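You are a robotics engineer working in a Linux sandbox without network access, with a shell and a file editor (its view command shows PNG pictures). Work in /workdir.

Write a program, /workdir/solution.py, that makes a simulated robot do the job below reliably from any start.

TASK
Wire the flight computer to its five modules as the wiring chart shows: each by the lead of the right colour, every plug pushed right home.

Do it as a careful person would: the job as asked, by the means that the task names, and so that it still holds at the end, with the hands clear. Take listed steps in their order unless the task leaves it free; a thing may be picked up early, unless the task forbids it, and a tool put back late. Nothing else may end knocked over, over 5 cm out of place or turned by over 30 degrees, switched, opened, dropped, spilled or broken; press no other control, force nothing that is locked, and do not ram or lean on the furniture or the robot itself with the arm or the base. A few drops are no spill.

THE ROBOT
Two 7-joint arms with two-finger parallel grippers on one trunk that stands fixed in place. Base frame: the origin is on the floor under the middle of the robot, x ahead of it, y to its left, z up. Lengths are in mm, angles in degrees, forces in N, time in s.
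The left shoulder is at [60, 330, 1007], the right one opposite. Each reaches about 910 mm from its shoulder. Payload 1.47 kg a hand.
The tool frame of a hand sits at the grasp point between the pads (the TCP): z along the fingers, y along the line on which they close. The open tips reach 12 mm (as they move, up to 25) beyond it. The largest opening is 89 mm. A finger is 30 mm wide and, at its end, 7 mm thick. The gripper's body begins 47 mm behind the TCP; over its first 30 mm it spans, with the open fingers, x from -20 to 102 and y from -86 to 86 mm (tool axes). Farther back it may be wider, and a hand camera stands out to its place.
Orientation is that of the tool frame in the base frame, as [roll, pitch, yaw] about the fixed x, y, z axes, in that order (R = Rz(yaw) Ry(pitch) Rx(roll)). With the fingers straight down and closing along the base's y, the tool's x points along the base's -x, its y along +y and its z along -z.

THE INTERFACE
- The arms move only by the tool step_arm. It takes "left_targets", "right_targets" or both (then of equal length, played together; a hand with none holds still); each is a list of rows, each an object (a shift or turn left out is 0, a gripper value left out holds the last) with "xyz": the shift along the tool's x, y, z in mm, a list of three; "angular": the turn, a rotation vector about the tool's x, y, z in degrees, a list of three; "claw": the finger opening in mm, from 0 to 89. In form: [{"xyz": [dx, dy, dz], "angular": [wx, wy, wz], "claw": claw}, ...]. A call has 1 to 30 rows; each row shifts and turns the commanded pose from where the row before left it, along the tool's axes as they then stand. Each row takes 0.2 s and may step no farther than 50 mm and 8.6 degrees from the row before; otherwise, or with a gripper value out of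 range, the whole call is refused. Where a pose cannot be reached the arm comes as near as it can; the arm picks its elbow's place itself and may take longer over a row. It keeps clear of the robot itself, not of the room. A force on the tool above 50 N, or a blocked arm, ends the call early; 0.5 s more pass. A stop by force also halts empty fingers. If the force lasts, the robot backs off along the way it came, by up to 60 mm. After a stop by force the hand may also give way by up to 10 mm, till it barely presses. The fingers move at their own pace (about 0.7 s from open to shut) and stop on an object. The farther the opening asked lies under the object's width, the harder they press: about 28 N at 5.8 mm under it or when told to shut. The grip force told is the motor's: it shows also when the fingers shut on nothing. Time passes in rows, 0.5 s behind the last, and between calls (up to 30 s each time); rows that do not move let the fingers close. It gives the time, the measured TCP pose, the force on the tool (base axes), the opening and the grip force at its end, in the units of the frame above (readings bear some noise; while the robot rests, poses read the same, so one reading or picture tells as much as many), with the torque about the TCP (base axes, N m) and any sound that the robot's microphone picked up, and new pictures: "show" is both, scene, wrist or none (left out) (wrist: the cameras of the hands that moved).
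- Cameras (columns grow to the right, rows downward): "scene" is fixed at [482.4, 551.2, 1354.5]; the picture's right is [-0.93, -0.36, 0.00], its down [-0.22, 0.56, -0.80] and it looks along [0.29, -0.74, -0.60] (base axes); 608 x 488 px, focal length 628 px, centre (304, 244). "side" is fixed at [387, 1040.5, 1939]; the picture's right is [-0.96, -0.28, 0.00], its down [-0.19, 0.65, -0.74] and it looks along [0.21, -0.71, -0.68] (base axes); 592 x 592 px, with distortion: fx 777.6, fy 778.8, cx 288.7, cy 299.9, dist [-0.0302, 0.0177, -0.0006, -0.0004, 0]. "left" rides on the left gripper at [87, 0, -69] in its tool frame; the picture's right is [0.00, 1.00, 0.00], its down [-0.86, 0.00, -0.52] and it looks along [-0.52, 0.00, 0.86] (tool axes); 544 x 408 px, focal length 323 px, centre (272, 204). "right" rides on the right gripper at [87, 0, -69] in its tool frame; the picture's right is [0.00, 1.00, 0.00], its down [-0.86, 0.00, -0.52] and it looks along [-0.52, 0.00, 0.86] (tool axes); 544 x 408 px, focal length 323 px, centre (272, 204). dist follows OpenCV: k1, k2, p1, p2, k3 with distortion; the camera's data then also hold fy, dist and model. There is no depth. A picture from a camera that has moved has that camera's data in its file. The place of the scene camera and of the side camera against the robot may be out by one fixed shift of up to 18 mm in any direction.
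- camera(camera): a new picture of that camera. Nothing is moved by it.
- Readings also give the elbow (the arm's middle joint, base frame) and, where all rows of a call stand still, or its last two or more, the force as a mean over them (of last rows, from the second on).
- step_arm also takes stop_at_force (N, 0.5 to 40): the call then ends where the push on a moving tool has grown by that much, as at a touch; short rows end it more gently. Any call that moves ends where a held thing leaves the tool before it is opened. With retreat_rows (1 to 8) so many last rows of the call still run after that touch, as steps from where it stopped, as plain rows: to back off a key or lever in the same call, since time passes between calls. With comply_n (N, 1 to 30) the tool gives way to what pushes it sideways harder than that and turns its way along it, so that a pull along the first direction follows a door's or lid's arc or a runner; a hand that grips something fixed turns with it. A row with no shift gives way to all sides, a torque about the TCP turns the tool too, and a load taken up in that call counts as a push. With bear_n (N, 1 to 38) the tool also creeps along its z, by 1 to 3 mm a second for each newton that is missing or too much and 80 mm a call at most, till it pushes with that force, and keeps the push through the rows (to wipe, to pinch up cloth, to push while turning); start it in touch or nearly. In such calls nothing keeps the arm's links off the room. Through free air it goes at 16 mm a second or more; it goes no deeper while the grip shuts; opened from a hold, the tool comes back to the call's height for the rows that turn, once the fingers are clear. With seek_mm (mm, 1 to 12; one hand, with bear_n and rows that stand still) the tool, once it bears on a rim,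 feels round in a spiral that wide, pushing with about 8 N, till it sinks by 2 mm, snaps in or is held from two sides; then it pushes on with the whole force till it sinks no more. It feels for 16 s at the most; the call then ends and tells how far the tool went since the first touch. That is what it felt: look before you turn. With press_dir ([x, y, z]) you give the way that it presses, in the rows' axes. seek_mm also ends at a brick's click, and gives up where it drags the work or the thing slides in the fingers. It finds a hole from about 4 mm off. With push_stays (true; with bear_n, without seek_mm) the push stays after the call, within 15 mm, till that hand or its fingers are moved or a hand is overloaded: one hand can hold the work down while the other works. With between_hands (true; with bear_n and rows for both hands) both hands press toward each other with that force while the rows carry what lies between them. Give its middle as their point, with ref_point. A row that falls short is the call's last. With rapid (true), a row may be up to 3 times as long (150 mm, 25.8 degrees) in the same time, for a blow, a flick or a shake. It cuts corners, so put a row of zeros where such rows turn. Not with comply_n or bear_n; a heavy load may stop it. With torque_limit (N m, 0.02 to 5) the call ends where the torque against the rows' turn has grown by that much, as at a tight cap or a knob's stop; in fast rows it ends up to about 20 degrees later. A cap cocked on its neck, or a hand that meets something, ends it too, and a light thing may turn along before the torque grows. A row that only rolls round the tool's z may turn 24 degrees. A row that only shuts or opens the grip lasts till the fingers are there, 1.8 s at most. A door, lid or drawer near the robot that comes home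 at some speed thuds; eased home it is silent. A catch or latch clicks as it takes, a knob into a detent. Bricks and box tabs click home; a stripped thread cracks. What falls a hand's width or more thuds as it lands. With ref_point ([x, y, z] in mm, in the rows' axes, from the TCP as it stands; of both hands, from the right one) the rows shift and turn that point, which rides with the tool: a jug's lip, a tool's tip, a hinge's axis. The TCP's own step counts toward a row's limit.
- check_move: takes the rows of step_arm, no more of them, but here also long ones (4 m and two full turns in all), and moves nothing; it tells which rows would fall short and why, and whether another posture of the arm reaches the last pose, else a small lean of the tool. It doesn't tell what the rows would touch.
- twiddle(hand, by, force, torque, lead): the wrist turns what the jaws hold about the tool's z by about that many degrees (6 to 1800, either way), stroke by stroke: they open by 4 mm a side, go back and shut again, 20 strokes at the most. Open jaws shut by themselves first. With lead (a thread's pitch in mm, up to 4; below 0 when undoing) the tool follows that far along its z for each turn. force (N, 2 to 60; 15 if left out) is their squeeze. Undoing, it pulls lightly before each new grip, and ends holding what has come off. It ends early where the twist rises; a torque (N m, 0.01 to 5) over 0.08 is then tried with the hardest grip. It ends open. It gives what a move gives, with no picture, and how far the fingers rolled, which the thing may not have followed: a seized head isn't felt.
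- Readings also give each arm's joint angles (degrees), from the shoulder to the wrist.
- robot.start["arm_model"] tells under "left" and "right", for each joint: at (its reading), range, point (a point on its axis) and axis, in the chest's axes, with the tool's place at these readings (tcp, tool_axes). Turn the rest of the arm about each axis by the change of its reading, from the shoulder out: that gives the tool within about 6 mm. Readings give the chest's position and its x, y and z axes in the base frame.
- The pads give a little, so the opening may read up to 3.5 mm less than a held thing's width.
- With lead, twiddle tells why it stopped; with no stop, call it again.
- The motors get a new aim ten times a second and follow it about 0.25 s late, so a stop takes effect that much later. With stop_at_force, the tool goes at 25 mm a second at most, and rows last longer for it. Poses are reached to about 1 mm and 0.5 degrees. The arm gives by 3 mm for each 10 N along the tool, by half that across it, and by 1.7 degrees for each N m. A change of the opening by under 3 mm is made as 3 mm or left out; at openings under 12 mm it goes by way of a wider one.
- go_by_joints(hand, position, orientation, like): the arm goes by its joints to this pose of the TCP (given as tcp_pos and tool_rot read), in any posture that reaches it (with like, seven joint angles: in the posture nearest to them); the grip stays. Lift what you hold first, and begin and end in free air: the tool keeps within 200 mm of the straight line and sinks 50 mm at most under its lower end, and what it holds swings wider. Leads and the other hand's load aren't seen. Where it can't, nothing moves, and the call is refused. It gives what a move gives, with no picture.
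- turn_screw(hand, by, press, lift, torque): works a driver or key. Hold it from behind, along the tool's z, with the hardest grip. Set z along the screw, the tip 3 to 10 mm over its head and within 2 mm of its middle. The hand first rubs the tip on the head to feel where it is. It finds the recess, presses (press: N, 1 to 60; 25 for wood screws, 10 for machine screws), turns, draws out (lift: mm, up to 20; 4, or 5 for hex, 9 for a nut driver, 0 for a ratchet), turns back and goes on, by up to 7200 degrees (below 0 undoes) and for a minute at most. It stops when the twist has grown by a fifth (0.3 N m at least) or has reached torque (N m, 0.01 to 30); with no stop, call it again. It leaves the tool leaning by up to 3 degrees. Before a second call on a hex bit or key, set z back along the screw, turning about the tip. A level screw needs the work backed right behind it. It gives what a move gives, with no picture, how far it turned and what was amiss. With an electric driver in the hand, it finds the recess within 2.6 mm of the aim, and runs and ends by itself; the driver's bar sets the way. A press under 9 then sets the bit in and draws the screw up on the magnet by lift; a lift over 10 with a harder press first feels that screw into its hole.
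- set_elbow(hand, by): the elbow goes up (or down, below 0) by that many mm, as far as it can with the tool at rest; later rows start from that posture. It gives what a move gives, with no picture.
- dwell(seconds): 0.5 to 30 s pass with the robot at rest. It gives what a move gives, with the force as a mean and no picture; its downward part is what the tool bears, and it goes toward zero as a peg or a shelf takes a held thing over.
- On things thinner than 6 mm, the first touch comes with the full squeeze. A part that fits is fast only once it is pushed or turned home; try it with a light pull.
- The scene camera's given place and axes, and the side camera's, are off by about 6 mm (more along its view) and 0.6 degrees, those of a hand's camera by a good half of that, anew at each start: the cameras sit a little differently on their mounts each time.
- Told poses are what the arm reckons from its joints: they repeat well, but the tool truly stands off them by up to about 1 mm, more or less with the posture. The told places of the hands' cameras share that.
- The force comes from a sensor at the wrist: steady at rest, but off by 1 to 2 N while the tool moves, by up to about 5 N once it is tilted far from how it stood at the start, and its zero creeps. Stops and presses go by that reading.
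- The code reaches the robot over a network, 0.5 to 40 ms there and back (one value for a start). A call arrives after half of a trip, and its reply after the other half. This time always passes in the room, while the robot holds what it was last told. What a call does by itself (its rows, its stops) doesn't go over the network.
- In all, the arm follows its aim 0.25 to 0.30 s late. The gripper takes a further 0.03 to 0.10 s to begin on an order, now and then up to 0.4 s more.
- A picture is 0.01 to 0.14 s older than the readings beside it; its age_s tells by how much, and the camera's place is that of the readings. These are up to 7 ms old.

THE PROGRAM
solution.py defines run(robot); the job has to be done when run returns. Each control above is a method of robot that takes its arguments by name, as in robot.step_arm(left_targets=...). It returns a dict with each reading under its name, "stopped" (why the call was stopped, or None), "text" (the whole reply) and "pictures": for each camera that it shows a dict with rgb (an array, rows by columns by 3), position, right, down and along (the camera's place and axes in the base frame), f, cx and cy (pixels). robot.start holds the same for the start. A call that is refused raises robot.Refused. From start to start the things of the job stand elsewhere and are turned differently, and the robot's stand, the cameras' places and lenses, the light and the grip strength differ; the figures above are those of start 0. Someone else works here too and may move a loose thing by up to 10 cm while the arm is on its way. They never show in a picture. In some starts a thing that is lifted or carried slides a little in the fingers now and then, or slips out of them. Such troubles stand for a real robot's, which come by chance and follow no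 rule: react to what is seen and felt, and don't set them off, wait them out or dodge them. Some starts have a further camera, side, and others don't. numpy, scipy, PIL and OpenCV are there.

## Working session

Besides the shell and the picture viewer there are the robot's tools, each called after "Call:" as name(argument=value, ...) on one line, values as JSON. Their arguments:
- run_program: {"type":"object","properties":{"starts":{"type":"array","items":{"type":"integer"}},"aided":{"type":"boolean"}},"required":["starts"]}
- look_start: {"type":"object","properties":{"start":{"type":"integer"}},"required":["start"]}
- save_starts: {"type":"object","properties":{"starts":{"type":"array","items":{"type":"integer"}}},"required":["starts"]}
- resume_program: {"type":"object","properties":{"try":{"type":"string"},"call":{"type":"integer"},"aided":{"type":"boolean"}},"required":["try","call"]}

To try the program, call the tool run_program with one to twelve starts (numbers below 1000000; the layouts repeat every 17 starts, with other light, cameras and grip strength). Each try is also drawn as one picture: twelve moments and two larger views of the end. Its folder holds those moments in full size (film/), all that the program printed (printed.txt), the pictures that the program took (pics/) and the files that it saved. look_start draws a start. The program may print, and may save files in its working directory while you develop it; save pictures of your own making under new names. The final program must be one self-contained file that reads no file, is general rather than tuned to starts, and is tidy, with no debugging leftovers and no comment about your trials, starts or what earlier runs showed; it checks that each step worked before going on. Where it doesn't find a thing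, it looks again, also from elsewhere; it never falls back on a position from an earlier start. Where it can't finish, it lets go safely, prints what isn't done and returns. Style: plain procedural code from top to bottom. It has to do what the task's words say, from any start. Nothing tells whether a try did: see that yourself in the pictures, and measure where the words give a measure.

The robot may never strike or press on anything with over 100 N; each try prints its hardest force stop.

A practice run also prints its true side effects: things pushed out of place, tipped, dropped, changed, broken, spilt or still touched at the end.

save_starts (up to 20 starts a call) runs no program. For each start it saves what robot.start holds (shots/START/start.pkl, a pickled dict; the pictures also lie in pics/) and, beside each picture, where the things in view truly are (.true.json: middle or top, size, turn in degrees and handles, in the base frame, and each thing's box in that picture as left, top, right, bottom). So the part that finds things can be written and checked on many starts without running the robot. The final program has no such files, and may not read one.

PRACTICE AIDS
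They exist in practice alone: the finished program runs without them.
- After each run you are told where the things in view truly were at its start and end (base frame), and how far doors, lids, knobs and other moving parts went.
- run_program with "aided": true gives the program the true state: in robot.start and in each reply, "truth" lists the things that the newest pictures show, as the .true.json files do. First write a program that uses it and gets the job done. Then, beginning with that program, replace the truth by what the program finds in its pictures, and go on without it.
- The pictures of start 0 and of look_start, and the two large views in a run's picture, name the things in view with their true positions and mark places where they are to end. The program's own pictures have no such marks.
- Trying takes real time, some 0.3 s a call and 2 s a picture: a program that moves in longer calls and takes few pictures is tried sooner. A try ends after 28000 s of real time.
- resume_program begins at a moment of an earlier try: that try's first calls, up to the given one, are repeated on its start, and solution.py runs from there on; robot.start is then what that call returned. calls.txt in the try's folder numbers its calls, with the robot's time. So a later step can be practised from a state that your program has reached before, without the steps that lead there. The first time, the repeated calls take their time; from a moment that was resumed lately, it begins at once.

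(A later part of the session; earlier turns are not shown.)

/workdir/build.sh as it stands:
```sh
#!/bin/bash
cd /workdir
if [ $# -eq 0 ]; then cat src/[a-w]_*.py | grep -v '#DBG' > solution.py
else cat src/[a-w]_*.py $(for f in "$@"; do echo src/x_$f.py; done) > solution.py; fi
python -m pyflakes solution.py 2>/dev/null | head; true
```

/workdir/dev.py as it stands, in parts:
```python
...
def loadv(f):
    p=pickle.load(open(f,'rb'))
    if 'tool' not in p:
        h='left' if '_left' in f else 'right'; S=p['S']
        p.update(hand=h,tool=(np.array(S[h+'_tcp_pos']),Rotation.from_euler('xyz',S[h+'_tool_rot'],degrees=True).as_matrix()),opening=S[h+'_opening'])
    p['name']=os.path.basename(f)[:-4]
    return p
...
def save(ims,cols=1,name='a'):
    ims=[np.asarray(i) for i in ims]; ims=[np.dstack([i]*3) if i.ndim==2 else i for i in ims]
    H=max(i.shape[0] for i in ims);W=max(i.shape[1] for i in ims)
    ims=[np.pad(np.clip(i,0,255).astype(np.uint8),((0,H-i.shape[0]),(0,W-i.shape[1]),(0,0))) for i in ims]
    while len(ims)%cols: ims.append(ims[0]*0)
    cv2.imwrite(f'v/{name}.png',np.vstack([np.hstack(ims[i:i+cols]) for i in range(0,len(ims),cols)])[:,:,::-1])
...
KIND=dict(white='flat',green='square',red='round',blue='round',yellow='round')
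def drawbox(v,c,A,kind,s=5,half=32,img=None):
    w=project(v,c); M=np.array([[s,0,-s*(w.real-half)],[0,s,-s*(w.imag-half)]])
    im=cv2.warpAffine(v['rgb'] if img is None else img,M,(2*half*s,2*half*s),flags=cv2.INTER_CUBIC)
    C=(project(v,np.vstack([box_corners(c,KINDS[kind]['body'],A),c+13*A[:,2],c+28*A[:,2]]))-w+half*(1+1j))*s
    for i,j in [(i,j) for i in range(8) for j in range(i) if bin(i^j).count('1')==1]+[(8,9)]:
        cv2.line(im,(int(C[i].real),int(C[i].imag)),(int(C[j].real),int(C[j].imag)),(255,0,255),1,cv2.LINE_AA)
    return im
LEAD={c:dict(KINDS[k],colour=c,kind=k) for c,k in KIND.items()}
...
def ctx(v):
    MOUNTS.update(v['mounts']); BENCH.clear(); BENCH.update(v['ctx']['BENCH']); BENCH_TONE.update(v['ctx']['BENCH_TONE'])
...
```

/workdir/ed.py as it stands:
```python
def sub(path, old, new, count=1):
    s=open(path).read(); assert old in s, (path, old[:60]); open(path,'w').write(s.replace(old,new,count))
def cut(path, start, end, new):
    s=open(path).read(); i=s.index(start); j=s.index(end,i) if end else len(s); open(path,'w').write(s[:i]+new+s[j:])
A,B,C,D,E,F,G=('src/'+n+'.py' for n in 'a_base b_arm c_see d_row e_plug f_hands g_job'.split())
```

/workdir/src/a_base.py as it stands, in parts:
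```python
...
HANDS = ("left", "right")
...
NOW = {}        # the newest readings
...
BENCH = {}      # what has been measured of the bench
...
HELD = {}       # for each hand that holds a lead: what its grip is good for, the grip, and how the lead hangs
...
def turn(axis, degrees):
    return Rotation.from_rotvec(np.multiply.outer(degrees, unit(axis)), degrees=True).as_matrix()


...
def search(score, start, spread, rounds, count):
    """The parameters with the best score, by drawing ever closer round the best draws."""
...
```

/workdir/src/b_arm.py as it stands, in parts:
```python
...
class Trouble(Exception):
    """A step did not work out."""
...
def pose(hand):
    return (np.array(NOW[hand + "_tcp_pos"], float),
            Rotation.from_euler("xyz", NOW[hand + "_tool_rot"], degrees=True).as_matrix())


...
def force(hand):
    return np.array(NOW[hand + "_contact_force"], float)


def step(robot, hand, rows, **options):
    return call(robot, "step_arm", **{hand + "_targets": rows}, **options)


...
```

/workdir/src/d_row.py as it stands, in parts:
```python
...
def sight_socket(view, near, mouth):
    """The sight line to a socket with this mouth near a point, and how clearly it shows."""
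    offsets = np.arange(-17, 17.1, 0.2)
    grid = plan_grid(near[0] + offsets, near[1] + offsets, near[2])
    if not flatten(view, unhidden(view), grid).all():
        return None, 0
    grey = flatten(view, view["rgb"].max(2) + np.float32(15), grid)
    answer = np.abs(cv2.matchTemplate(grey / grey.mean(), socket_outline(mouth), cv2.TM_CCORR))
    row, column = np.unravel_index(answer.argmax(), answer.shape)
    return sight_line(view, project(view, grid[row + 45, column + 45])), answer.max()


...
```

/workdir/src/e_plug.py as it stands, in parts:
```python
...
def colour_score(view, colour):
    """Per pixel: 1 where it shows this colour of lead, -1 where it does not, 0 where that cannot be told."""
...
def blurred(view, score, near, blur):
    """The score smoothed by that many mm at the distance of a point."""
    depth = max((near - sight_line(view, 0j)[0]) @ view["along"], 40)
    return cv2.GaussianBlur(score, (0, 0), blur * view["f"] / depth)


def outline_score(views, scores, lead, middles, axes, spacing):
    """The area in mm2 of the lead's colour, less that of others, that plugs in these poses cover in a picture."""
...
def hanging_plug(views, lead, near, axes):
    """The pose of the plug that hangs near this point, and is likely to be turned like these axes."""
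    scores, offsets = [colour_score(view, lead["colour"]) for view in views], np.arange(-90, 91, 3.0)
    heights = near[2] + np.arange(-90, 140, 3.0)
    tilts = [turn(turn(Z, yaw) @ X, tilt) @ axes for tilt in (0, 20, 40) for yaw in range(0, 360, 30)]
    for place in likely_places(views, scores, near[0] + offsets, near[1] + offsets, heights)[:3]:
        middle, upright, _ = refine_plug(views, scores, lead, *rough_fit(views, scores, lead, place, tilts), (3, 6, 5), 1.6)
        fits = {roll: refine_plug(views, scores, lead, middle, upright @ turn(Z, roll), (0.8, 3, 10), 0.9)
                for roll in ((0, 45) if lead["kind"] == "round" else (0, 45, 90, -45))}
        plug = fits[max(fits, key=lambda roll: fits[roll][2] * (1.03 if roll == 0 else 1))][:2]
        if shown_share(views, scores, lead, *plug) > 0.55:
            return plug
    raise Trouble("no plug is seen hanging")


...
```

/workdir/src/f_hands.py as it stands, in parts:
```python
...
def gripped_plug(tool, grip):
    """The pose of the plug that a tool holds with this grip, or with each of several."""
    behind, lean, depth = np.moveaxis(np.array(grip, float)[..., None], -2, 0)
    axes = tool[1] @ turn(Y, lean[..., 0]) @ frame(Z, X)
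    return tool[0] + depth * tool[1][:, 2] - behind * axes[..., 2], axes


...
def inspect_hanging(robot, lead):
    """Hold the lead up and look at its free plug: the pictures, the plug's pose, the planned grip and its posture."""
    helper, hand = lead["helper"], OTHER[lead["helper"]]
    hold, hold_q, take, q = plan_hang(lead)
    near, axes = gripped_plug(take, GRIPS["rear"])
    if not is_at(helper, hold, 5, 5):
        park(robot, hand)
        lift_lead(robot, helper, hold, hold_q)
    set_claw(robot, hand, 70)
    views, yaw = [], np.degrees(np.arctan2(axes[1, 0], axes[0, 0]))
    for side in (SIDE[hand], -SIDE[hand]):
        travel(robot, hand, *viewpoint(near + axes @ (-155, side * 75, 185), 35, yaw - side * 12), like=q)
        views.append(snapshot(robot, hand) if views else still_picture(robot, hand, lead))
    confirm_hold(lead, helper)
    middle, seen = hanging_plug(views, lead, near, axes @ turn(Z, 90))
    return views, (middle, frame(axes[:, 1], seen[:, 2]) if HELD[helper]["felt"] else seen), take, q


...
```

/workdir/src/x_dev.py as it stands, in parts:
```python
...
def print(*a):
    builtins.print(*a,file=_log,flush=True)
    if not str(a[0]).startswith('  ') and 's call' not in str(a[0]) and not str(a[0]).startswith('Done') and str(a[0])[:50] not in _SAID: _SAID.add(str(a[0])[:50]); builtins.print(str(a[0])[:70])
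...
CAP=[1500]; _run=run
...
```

View /workdir/v/a.png

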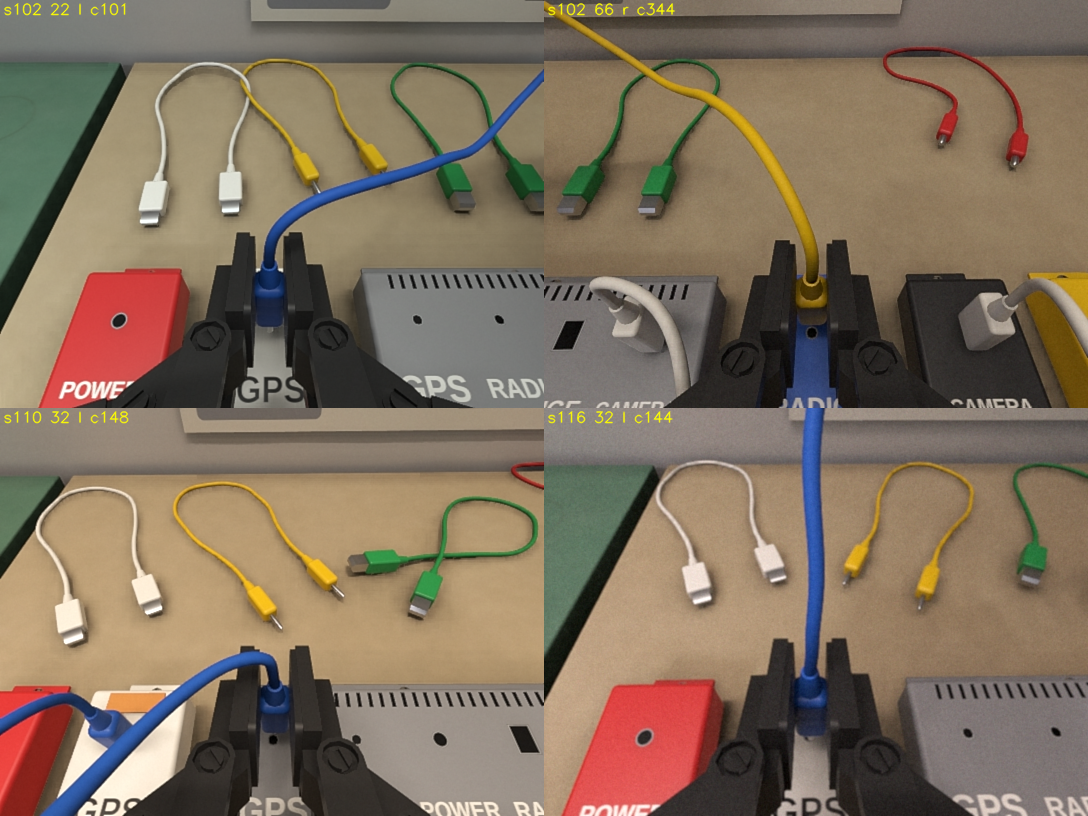

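```bash
cd /workdir; cat > t56.py <<'E'
import re,sys,glob,numpy as np,collections
D=collections.defaultdict(list)
np.set_printoptions(precision=1,suppress=True,linewidth=200)
f3=lambda s:np.array(s.split(),float)
for run in sys.argv[1:]:
  for f in sorted(glob.glob(f'runs/{run}_start*/log.txt')):
    B=re.split(r'\n(?=\d+s call)','\n'+open(f).read())[1:]
    for a,b in zip(B,B[1:]):
        r=re.search(r'relook.*err \[(.*?)\]',a); i=re.search(r'lean (\d+)\n.*tail\) \[(.*?)\] tilt (\w+) wanted (\d+)',a); j=re.search(r'tail\) \[(.*?)\] tilt (\w+) wanted (\d+)\n +seek (\w+) snap (\w+) (\S+)s went \[(.*?)\]',b)
        h=re.findall(r'twist (\S+)',a)
        if r and i and j:
            row=np.r_[f3(r[1]),f3(i[2]),f3(j[1]),int(j[2])-int(j[3]),f3(j[7])[:2],float(h[-1]),int(i[1])]
            D[run,b.split()[5]].append(row)
            if b.split()[5] in ('blue','red') and run=='028': print(f[5:17],b.split()[5],j[5],row)
for k in sorted(D): a=np.array(D[k]); print(k,len(a),'vis',np.median(a[:,:3],0),'take',np.median(a[:,3:6],0),'ins',np.median(a[:,6:10],0),'went',np.median(a[:,10:12],0))
E
python t56.py 027 028
```

```text
028_start102 blue False [ 2.   0.2  0.6 -3.9 -1.  -0.7 -4.3 -0.4 -0.4  8.  -1.9 -4.  28.  21. ]
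028_start102 blue True [ 3.5  0.3 -1.2 -4.4 -1.5  0.1 -3.7 -1.1  0.3  2.   2.4 -0.8 31.  21. ]
028_start102 red True [ 1.1  1.   0.6 -2.2 -0.6 -0.1 -2.1 -0.8 -0.4  1.  -0.4 -0.2  3.  21. ]
028_start103 blue True [  0.4  -0.9   0.5  -0.8  -0.1  -0.1  -1.5   0.4  -0.1   2.   -0.5   0.4 -27.   21. ]
028_start103 red True [ 0.7  0.2  0.7 -2.7  0.7  0.1 -2.9 -0.2 -0.4  5.   3.3  1.1 21.  21. ]
028_start104 blue True [ 1.6  1.5 -0.1 -2.4  0.6  0.5 -3.   0.3  0.1  2.   0.3 -0.1 33.  21. ]
028_start104 red True [  1.4   0.3   0.7  -1.7   0.3  -0.2  -1.9   0.7  -0.1   1.   -0.3   0.4 -16.   21. ]
028_start105 blue True [  0.8  -0.6   1.   -0.3  -0.7  -0.8  -0.7  -0.3  -1.5   1.    0.   -0.2 -25.   21. ]
028_start105 red False [ 0.8  0.4  1.  -0.5 -0.5 -1.  -0.6 -0.8 -0.6  2.   0.9  0.3  9.  21. ]
028_start108 blue True [ 1.6  0.4  2.9 -2.6 -0.5 -3.6 -2.6 -0.4 -3.3  4.   1.3  0.3 28.  21. ]
028_start108 red True [  1.    1.    3.6  -0.6  -0.6  -3.6  -1.5  -0.1  -4.    1.   -1.4  -0.6 -12.   21. ]
028_start110 blue True [  0.1   0.9   2.7  -0.1  -0.2  -2.3  -0.5  -0.5  -4.4   1.   -1.2   0.3 -14.   21. ]
028_start110 red True [  1.5   0.8   1.1  -1.8  -0.8  -0.6  -1.6  -0.3  -1.1   4.    0.2   0.4 -15.   21. ]
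028_start112 blue True [  2.1  -0.3   3.3  -0.4   0.2  -2.9  -0.9   0.   -2.8   0.   -0.2   0.  -17.   21. ]
028_start112 red True [  3.3  -0.5   0.1  -2.4   0.2   0.9  -3.   -0.2   0.7   2.    0.6  -0.6 -22.   21. ]
028_start116 blue False [  1.4  -2.1  -0.2  -1.9  -0.2   0.4  -2.6   0.1   1.1   5.  -10.5  -0.1 -38.   21. ]
028_start116 blue True [ 1.4 -1.1  1.1 -2.1  0.4 -0.4 -2.5 -0.2  0.   2.   0.5 -0.3 12.  21. ]
028_start116 red True [ 0.5  0.   2.2 -2.3 -0.6 -2.9 -2.2  0.  -2.7  1.   0.2  0.  -5.  21. ]
028_start117 blue True [ 0.5  0.6  2.1 -0.8 -0.2 -2.1 -0.9  0.  -1.7  1.  -0.5  0.   8.  21. ]
028_start117 red True [-1.   0.1  3.  -0.5 -0.3 -3.2 -0.2 -0.4 -3.8  0.  -0.4 -0.3 -4.  21. ]
('027', 'blue') 8 vis [0.6 0.2 2. ] take [ 0.1 -0.1 -1.9] ins [-0.2 -0.3 -2.   1.5] went [-1.5 -0.3]
('027', 'green') 8 vis [0.6 0.5 1.1] take [-1.  -0.1 -1.6] ins [-0.2 -0.3 -1.3  1.5] went [-0.4 -0.2]
('027', 'red') 8 vis [0.8 0.5 1.2] take [-0.6 -0.2 -1.6] ins [-0.4  0.1 -1.4  1.5] went [-0.6 -0.1]
('027', 'white') 8 vis [-1.2  0.4  3. ] take [ 1.4 -0.1 -2.9] ins [ 0.8  0.2 -3.   2. ] went [-2.8 -0.5]
('027', 'yellow') 9 vis [0.5 0.7 2.3] take [-0.3 -0.1 -2.7] ins [-0.3  0.  -2.6  1. ] went [-0.8 -0.4]
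('028', 'blue') 11 vis [1.4 0.2 1. ] take [-1.9 -0.2 -0.7] ins [-2.5 -0.2 -0.4  2. ] went [-0.2 -0.1]
('028', 'green') 9 vis [0.9 0.1 1.2] take [-0.7  0.  -1.7] ins [-0.4  0.1 -1.7  1. ] went [-0.1  0.1]
('028', 'red') 9 vis [1.  0.3 1. ] take [-1.8 -0.5 -0.6] ins [-1.9 -0.2 -0.6  1. ] went [0.2 0. ]
('028', 'white') 8 vis [0.3 0.8 1.9] take [-0.1  0.1 -1.7] ins [-0.4  0.  -1.9  1.5] went [-0.9 -0.3]
('028', 'yellow') 10 vis [ 0.7 -0.2  2.5] take [-0.6  0.5 -2.2] ins [-0.9  0.1 -2.5  2. ] went [-0.5  0.1]
```

```bash
cd /workdir; cat src/x_e1.py | head -20; for t in "102 99,103" "102 342,346" "110 146,150" "116 142,146"; do set -- $t; sed -n "$2p" runs/028_start$1/calls.txt | cut -c1-130; echo; done
cat > src/x_e4.py <<'E'

def run(robot):
    NOW.update(robot.start); np.set_printoptions(precision=1,suppress=True)
    hand=min(HANDS,key=lambda h:pose(h)[0][2]); start,R=pose(hand); t0=NOW['time']
    heard=step(robot,hand,[{}]*3,bear_n=27,seek_mm=7,press_dir=(R.T@-Z).tolist())['text']
    print('snap' in heard,round(NOW['time']-t0,1),pose(hand)[0]-start,force(hand),NOW['stopped'])
E
cat src/a_base.py src/b_arm.py src/x_e4.py > solution.py
```

```text
def quick_pick(robot,hand,lead,near,end):
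    W=[look_from(robot,hand,(near[0]-10,near[1]+d,1000),0) for d in (-100,100)]
    m,A,f=fit_plug(W,lead,np.array(near,float)); t=unit(A[:,2]*(1,1,0)); m[2]=BENCH['table']+lead['body'][0]/2
    plug=(m-15*t,frame(-Z,t)); old=GRIPS['rear']; GRIPS['rear']=(28,0)
    tool=grip_pose(plug,end,0,26-lead['body'][0]/2); GRIPS['rear']=old
    q,c=postures(hand,[tool]); approach(robot,hand,tool,q[0],60); set_claw(robot,hand,32); look(robot,hand)
    settle(robot,hand,*tool); set_claw(robot,hand,0); print('picked',lead['colour'],opening(hand),NOW['time'])
    hold=new_hold(hand,end,plug); slide(robot,hand,pose(hand)[0]+70*Z); return hold
def tops(robot):
    for h in HANDS: park(robot,h)
    for h in HANDS: look_from(robot,h,(700,-100+SIDE[h]*160,1130),0)
    for h in HANDS: park(robot,h)
    call(robot,'camera',camera='scene')
def run(robot):
    NOW.update(robot.start); load_arms(robot.start)
    T={}
    for t in robot.start['truth']:
        if 'plug' in t['name']: T.setdefault(t['name'].split()[0],[]).append(np.array(t['centre']))
    L={l['colour']:l for l in survey_bench(robot)}; park(robot,'right'); print(NOW['time'])
    hold=quick_pick(robot,'right',L['green'],min(T['green'],key=lambda p:p[1]),'rear')
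99 126.1 s step_arm
100 127.2 s dwell
101 127.2 s camera
102 145.0 s step_arm
103 146.1 s step_arm

342 461.8 s step_arm
343 462.8 s dwell
344 462.9 s camera
345 480.2 s step_arm
346 481.4 s step_arm

146 179.1 s step_arm
147 180.1 s dwell
148 180.2 s camera
149 197.8 s step_arm
150 198.9 s step_arm

142 164.9 s step_arm
143 165.9 s dwell
144 165.9 s camera
145 183.1 s step_arm
146 184.2 s step_arm
```

Call:
resume_program(try="runs/028_start102", call=100)

```text
start 102: the program ran to its end; ended at 145 s after 1 calls; force stops 0; side effects: lm blue lead a is still touched; lm blue lead b is still touched; picture: runs/029_start102/film.png
truly, at the start (base frame, mm): white lead middle [793.0, 135.0, 744.0]; white plug middle [681.0, 156.0, 745.0], turned -87.0 degrees; white plug middle [690.0, 100.0, 745.0], turned -86.0 degrees; yellow lead middle [818.0, 47.0, 744.0]; yellow plug middle [708.0, 41.0, 746.0], turned -71.0 degrees; yellow plug middle [719.0, -15.0, 746.0], turned -72.0 degrees; green lead middle [805.0, -101.0, 743.0]; green plug middle [695.0, -71.0, 746.0], turned -91.0 degrees; green plug middle [694.0, -127.0, 746.0], turned -91.0 degrees; blue lead middle [845.0, -226.0, 743.0]; blue plug middle [742.0, -180.0, 746.0], turned -87.0 degrees; blue plug middle [745.0, -236.0, 746.0], turned -87.0 degrees; red lead middle [841.0, -380.0, 743.0]; red plug middle [758.0, -355.0, 746.0], turned -117.0 degrees; red plug middle [732.0, -405.0, 746.0], turned -117.0 degrees; yellow camera box middle [385.0, 465.0, 758.0], turned -88.0 degrees
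truly, at the end (base frame, mm): white lead middle [793.0, 135.0, 744.0]; white plug middle [681.0, 156.0, 745.0], turned -87.0 degrees; white plug middle [690.0, 100.0, 745.0], turned -86.0 degrees; yellow lead middle [818.0, 47.0, 744.0]; yellow plug middle [708.0, 41.0, 746.0], turned -71.0 degrees; yellow plug middle [719.0, -15.0, 746.0], turned -72.0 degrees; green lead middle [805.0, -101.0, 743.0]; green plug middle [695.0, -71.0, 746.0], turned -91.0 degrees; green plug middle [694.0, -127.0, 746.0], turned -91.0 degrees; blue lead middle [648.0, -44.0, 867.0]; blue plug middle [570.0, 68.0, 793.0], turned 91.0 degrees; blue plug middle [651.0, -151.0, 947.0], turned -15.0 degrees; red lead middle [841.0, -380.0, 743.0]; red plug middle [758.0, -355.0, 746.0], turned -117.0 degrees; red plug middle [732.0, -405.0, 746.0], turned -117.0 degrees; red tape gun middle [464.0, 349.0, 769.0], turned 2.0 degrees
False 17.7 [ -9.2  -2.2 -10.1] [ 1.5 -0.7  6. ] None
```

Call:
resume_program(try="runs/028_start110", call=147)

```text
start 110: the program ran to its end; ended at 186 s after 1 calls; force stops 0; side effects: lm blue lead a is still touched; picture: runs/030_start110/film.png
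truly, at the start (base frame, mm): white lead middle [786.0, 169.0, 743.0]; white plug middle [677.0, 145.0, 745.0], turned -63.0 degrees; white plug middle [703.0, 95.0, 745.0], turned -63.0 degrees; yellow lead middle [796.0, 38.0, 743.0]; yellow plug middle [687.0, 4.0, 746.0], turned -58.0 degrees; yellow plug middle [717.0, -43.0, 746.0], turned -59.0 degrees; green lead middle [823.0, -174.0, 744.0]; green plug middle [734.0, -106.0, 746.0], turned -115.0 degrees; green plug middle [709.0, -156.0, 747.0], turned -116.0 degrees; blue lead middle [828.0, -204.0, 744.0]; blue plug middle [697.0, -200.0, 746.0], turned -84.0 degrees; blue plug middle [749.0, -271.0, 746.0], turned -73.0 degrees; red lead middle [869.0, -351.0, 742.0]; red plug middle [787.0, -320.0, 746.0], turned -75.0 degrees; red plug middle [801.0, -374.0, 746.0], turned -75.0 degrees; red tape gun middle [464.0, 349.0, 769.0], turned 2.0 degrees
truly, at the end (base frame, mm): white lead middle [786.0, 169.0, 743.0]; white plug middle [677.0, 145.0, 745.0], turned -63.0 degrees; white plug middle [703.0, 95.0, 745.0], turned -63.0 degrees; yellow lead middle [796.0, 38.0, 743.0]; yellow plug middle [687.0, 4.0, 746.0], turned -58.0 degrees; yellow plug middle [717.0, -43.0, 746.0], turned -59.0 degrees; green lead middle [773.0, -188.0, 744.0]; green plug middle [731.0, -90.0, 748.0], turned 11.0 degrees; green plug middle [700.0, -121.0, 746.0], turned 59.0 degrees; blue lead middle [529.0, 53.0, 857.0]; blue plug middle [583.0, -3.0, 781.0], turned 0.0 degrees; blue plug middle [583.0, 70.0, 781.0], turned 180.0 degrees; red lead middle [869.0, -351.0, 742.0]; red plug middle [787.0, -320.0, 746.0], turned -75.0 degrees; red plug middle [801.0, -374.0, 746.0], turned -75.0 degrees; red tape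 gun middle [464.0, 349.0, 769.0], turned 2.0 degrees
True 5.6 [ -3.2   0.5 -20.6] [ 1.6 -1.   2.8] stopped in row 3 (left hand): it sank and bears again, or is held from two sides; the commanded pose is now the measured one
```

Call:
resume_program(try="runs/028_start116", call=143)

```text
start 116: the program ran to its end; ended at 184 s after 1 calls; force stops 0; side effects: lm blue lead a is still touched; lm blue lead b is still touched; picture: runs/031_start116/film.png
truly, at the start (base frame, mm): white lead middle [816.0, 117.0, 743.0]; white plug middle [705.0, 104.0, 745.0], turned -69.0 degrees; white plug middle [725.0, 51.0, 745.0], turned -69.0 degrees; yellow lead middle [809.0, -88.0, 743.0]; yellow plug middle [721.0, -16.0, 746.0], turned -115.0 degrees; yellow plug middle [697.0, -66.0, 746.0], turned -115.0 degrees; green lead middle [804.0, -229.0, 744.0]; green plug middle [720.0, -154.0, 746.0], turned -120.0 degrees; green plug middle [692.0, -202.0, 746.0], turned -120.0 degrees; blue lead middle [844.0, -285.0, 743.0]; blue plug middle [776.0, -228.0, 746.0], turned -87.0 degrees; blue plug middle [779.0, -284.0, 746.0], turned -88.0 degrees; red lead middle [805.0, -378.0, 743.0]; red plug middle [693.0, -386.0, 746.0], turned -72.0 degrees; red plug middle [711.0, -439.0, 746.0], turned -72.0 degrees; red tape gun middle [464.0, 299.0, 769.0], turned 2.0 degrees
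truly, at the end (base frame, mm): white lead middle [816.0, 117.0, 743.0]; white plug middle [705.0, 104.0, 745.0], turned -69.0 degrees; white plug middle [725.0, 51.0, 745.0], turned -69.0 degrees; yellow lead middle [809.0, -88.0, 743.0]; yellow plug middle [721.0, -16.0, 746.0], turned -115.0 degrees; yellow plug middle [697.0, -66.0, 746.0], turned -115.0 degrees; green lead middle [807.0, -223.0, 743.0]; green plug middle [720.0, -154.0, 746.0], turned -119.0 degrees; green plug middle [693.0, -201.0, 746.0], turned -117.0 degrees; blue lead middle [646.0, -66.0, 907.0]; blue plug middle [652.0, -203.0, 949.0], turned -13.0 degrees; blue plug middle [583.0, 26.0, 794.0], turned 90.0 degrees; red lead middle [805.0, -378.0, 743.0]; red plug middle [693.0, -386.0, 746.0], turned -72.0 degrees; red plug middle [711.0, -439.0, 746.0], turned -72.0 degrees; red tape gun middle [464.0, 299.0, 769.0], turned 2.0 degrees
False 17.8 [  1.4   6.4 -11.8] [-2.5  4.6  8.8] None
```

Call:
resume_program(try="runs/028_start102", call=343)

```text
start 102: the program ran to its end; ended at 494 s after 1 calls; force stops 0; side effects: lm yellow lead b is still touched; lm yellow lead a is still touched; lm white lead is still touched; picture: runs/032_start102/film.png
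truly, at the start (base frame, mm): white lead middle [793.0, 135.0, 744.0]; white plug middle [681.0, 156.0, 745.0], turned -87.0 degrees; white plug middle [690.0, 100.0, 745.0], turned -86.0 degrees; yellow lead middle [818.0, 47.0, 744.0]; yellow plug middle [708.0, 41.0, 746.0], turned -71.0 degrees; yellow plug middle [719.0, -15.0, 746.0], turned -72.0 degrees; green lead middle [805.0, -101.0, 743.0]; green plug middle [695.0, -71.0, 746.0], turned -91.0 degrees; green plug middle [694.0, -127.0, 746.0], turned -91.0 degrees; blue lead middle [845.0, -226.0, 743.0]; blue plug middle [742.0, -180.0, 746.0], turned -87.0 degrees; blue plug middle [745.0, -236.0, 746.0], turned -87.0 degrees; red lead middle [841.0, -380.0, 743.0]; red plug middle [758.0, -355.0, 746.0], turned -117.0 degrees; red plug middle [732.0, -405.0, 746.0], turned -117.0 degrees; yellow camera box middle [385.0, 465.0, 758.0], turned -88.0 degrees
truly, at the end (base frame, mm): white lead middle [527.0, -248.0, 801.0]; white plug middle [582.0, -315.0, 784.0], turned -1.0 degrees; white plug middle [583.0, -167.0, 783.0], turned -180.0 degrees; yellow lead middle [655.0, -144.0, 870.0]; yellow plug middle [604.0, -234.0, 782.0], turned -179.0 degrees; yellow plug middle [654.0, -20.0, 947.0], turned 15.0 degrees; green lead middle [805.0, -101.0, 743.0]; green plug middle [695.0, -71.0, 746.0], turned -91.0 degrees; green plug middle [694.0, -127.0, 746.0], turned -91.0 degrees; blue lead middle [569.0, 38.0, 778.0]; blue plug middle [514.0, -77.0, 746.0], turned -27.0 degrees; blue plug middle [583.0, -3.0, 781.0], turned 0.0 degrees; red lead middle [841.0, -380.0, 743.0]; red plug middle [758.0, -355.0, 746.0], turned -117.0 degrees; red plug middle [732.0, -405.0, 746.0], turned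 -117.0 degrees; red tape gun middle [464.0, 349.0, 769.0], turned 2.0 degrees
False 15.7 [ -0.7   5.  -33.5] [ 1.  -0.5  0.5] stopped in row 3 (right hand): it sank and bears again, or is held from two sides; the commanded pose is now the measured one
```

```bash
cd /workdir; cat > t57.py <<'E'
exec(open('/workdir/dev.py').read())
import re,collections
def own(view,lead,hand,w=(2,1.0,1.0)):
    tool, grip = pose(hand), np.array(HELD[hand]["grip"])
    B=BENCH['boxes']; 
    score = colour_score(view, lead["colour"])
    smooth=blurred(view, score, tool[0], 0.6)
    def fit(grips):
        middles, axes = gripped_plug(tool, grips)
        return outline_score([view], [smooth], lead, middles, axes, 1.5) - (((grips - grip)/(2,4,2.5))**2).sum(1)*w[0]
    seen, area = search(fit, grip, (2, 5, 3), 8, 100)
    tip=lambda g:(lambda m,A:m-(13.5+lead['tip'])*A[:,2])(*gripped_plug(tool,g))
    return seen-grip,tip(seen)-tip(grip),area,gripped_plug(tool,seen),score
D=collections.defaultdict(list); ims=[]
for d in sorted(sum([glob.glob(f'runs/{r}_start*') for r in sys.argv[1].split(',')],[])):
    for b in re.split(r'\n(?=\d+s call)','\n'+open(d+'/log.txt').read())[1:]:
        m=re.search(r'in (\w+) pic (\d+) off\(way,side,tail\) \[(.*?)\] tilt (\w+) wanted (\d+)\n +seek (\w+) snap (\w+) (\S+)s went \[(.*?)\]',b); col=b.split()[5]
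        if not m: continue
        v=loadv(glob.glob(f'{d}/p{int(m[2]):03d}_*')[0]); ctx(v); NOW.update(v['S']); HELD.clear(); HELD.update(v['ctx']['HELD'])
        dg,dt,area,(c,A),score=own(v,LEAD[col],m[1],(float(sys.argv[2]),))
        off=np.array(m[3].split(),float); went=np.array(m[9].split(),float)
        if np.abs(off).max()>9: continue
        D[col+b.split()[7]].append([m[7]=='True',dt[0],off[0],went[0],area,off[2],*dg])
        if m[7]=='False' and col not in('red',): print(d[5:],m[2],col,'off',off,m[4],'est',dg,'tip',dt,round(area))
        if d.endswith('028_start102'): ims.append(np.vstack([drawbox(v,c,A,KIND[col],3,50),drawbox(v,c,A,KIND[col],3,50,np.dstack([score*120+128]*3))]))
for k in sorted(D):
    a=np.array(D[k]); o=a[:,0]>0
    print(k,len(a),'est %.1f±%.1f'%(a[:,1].mean(),a[:,1].std()),'went %.1f±%.1f'%(a[o,3].mean(),a[o,3].std()),'went+est %.1f±%.1f'%((a[o,3]+a[o,1]).mean(),(a[o,3]+a[o,1]).std()),'corr off %.2f went %.2f'%(np.corrcoef(a[:,1],a[:,2])[0,1],np.corrcoef(a[o,1],-a[o,3])[0,1]),'area',np.percentile(a[:,4],[0,50]).round(),'dg',a[:,6:].mean(0),a[:,6:].std(0))
save(ims[:12],6)
E
python t57.py 027,028 2
```

```text
027_start4 63 yellow off [ 0.  -1.4 -4.2] 1 est [2.4 2.4 1.5] tip [ 3.3  0.  -2.9] 120
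027_start9 68 yellow off [ 1.7 -2.4 -4.1] 1 est [1.  7.5 6.7] tip [11.5 -0.1 -3.1] 83
028_start102 22 blue off [-4.3 -0.4 -0.4] 8 est [ 3.3 -5.4  0.5] tip [-3.5 -0.  -3.3] 202
028_start102 66 yellow off [ 1.4 -0.  -4.1] 2 est [0.1 4.1 8.3] tip [10.5  0.  -3. ] 101
028_start104 47 white off [-0.1 -0.5 -0.8] 1 est [ 0.4  1.2 -1. ] tip [-0.1  0.  -0.1] 7
028_start108 121 yellow off [-0.7  0.7 -3.7] 2 est [1.6 8.  2.7] tip [ 8.1 -0.  -2.2] 78
028_start110 32 blue off [-0.  -1.3 -3.3] 0 est [2.7 1.  2.1] tip [ 2.8  0.  -3.5] 169
028_start110 39 blue off [ 1.2 -1.3 -1.8] 1 est [2.4 1.7 2.6] tip [ 3.8  0.  -3.3] 162
028_start116 32 blue off [-2.6  0.1  1.1] 5 est [1.  4.4 8.2] tip [10.7 -0.1 -3.8] 94
blue0 19 est 2.0±3.5 went -0.5±1.2 went+est 1.4±2.9 corr off -0.04 went 0.10 area [ 90. 127.] dg [2.2 0.1 2.1] [0.8 3.3 2.3]
blue1 18 est 2.1±2.4 went -0.7±0.9 went+est 1.2±2.5 corr off 0.38 went 0.23 area [ 66. 169.] dg [2.3 0.6 1.8] [0.4 2.5 0.8]
green0 17 est 9.5±1.5 went -0.0±1.0 went+est 9.5±1.1 corr off 0.73 went 0.64 area [ 99. 132.] dg [2.4 8.1 4.1] [0.4 2.3 1.2]
green1 17 est -0.1±0.9 went -0.8±0.6 went+est -0.9±0.7 corr off 0.31 went 0.60 area [153. 195.] dg [ 2.2 -3.   2.4] [0.4 1.  0.7]
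red0 17 est 0.6±1.4 went -0.2±1.2 went+est 0.2±1.3 corr off 0.69 went 0.51 area [-11.  -1.] dg [ 0.8  2.4 -1.1] [0.4 2.9 0.8]
red1 18 est 2.4±0.8 went -1.2±0.8 went+est 1.3±0.8 corr off 0.68 went 0.55 area [142. 159.] dg [2.4 1.1 1.6] [0.3 1.  1. ]
white0 16 est 1.1±1.3 went -1.5±1.2 went+est -0.5±1.9 corr off 0.07 went -0.05 area [-12.   1.] dg [ 0.6  3.4 -1.1] [0.2 1.6 0.9]
white1 15 est 0.5±0.4 went -0.9±0.7 went+est -0.3±0.9 corr off -0.49 went -0.18 area [-1.  6.] dg [ 0.5  1.7 -0.6] [0.1 0.5 0.4]
yellow0 19 est 9.9±1.9 went -0.6±0.6 went+est 9.3±2.1 corr off 0.34 went 0.01 area [71. 82.] dg [1.3 7.9 4.7] [0.4 2.3 1.5]
yellow1 18 est 2.7±0.6 went -1.2±0.7 went+est 1.5±0.8 corr off 0.20 went 0.25 area [ 99. 140.] dg [2.4 1.6 1.6] [0.3 0.8 0.8]
```

View /workdir/v/a.png

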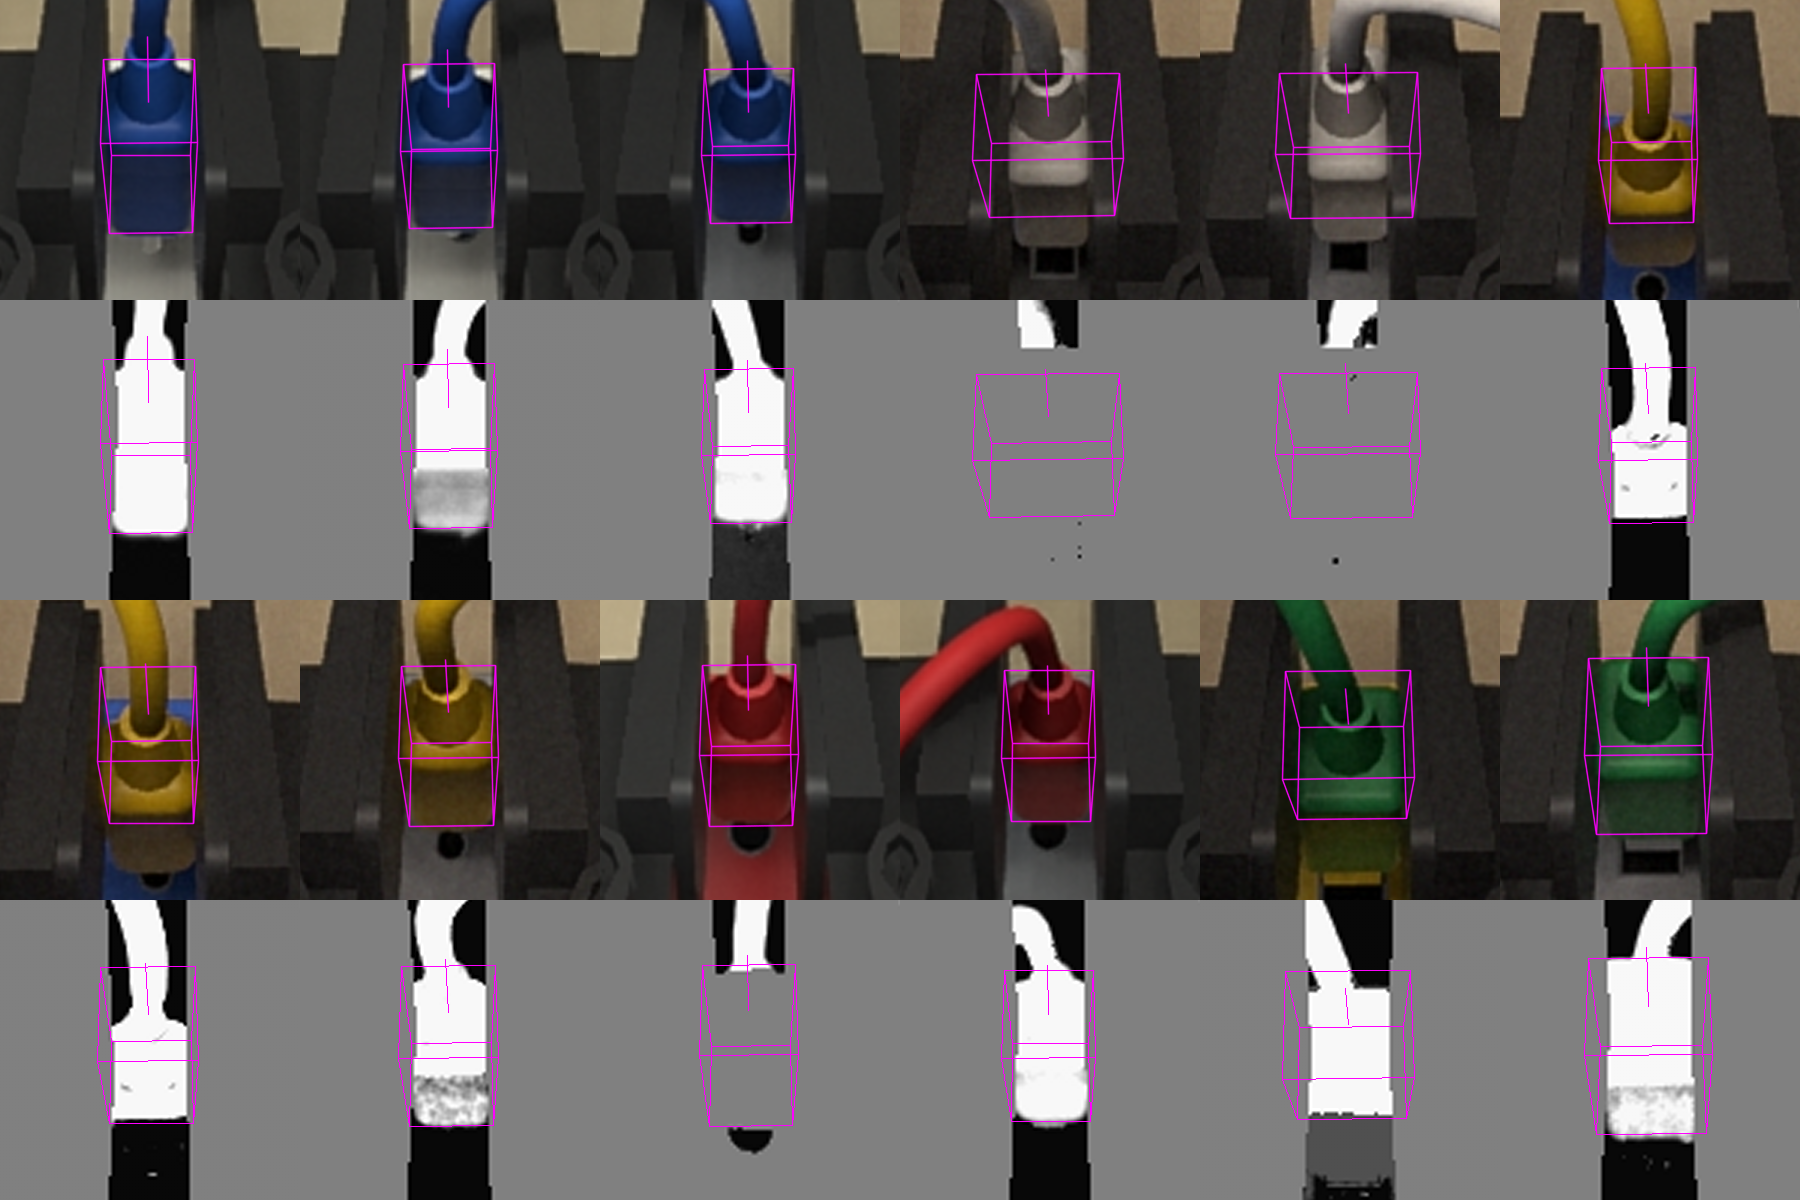

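```bash
cd /workdir; python - <<'E'
from ed import *
sub(E,'for tilt in (0, 20, 40) for yaw','for tilt in (0, 20, 40, 60) for yaw')
sub(E,'''    raise Trouble("no plug is seen hanging")
''','''    return None
''')
sub(E,'"""The pose of the plug that hangs near this point, and is likely to be turned like these axes."""','"""The pose of the plug that hangs near this point, if one does; it is likely to be turned like these axes."""')
sub(F,'''    middle, seen = hanging_plug(views, lead, near, axes @ turn(Z, 90))
''','''    plug = hanging_plug(views, lead, near, axes @ turn(Z, 90))
    if plug is None:        # a bent cord hangs shorter, so hold it lower for the next look
        offset, turned = HELD[helper]["hangs"]
        HELD[helper]["hangs"] = np.minimum(offset + 45 * Z, (np.inf, np.inf, -225)), turned
        raise Trouble("no plug is seen hanging")
    middle, seen = plug
''')
E
cat >> src/x_faults.py <<'E'
_read_chart=read_chart; _RC=[]
def read_chart(*a):
    _RC.append(1); r=_read_chart(*a)
    if len(_RC)<=int(NOW['time']*1000)%3 and len(_RC)<3: raise Trouble('fault in survey')
    return r
CAP[0]=2200
E
./build.sh dev faults
```

```text
(no output)
```

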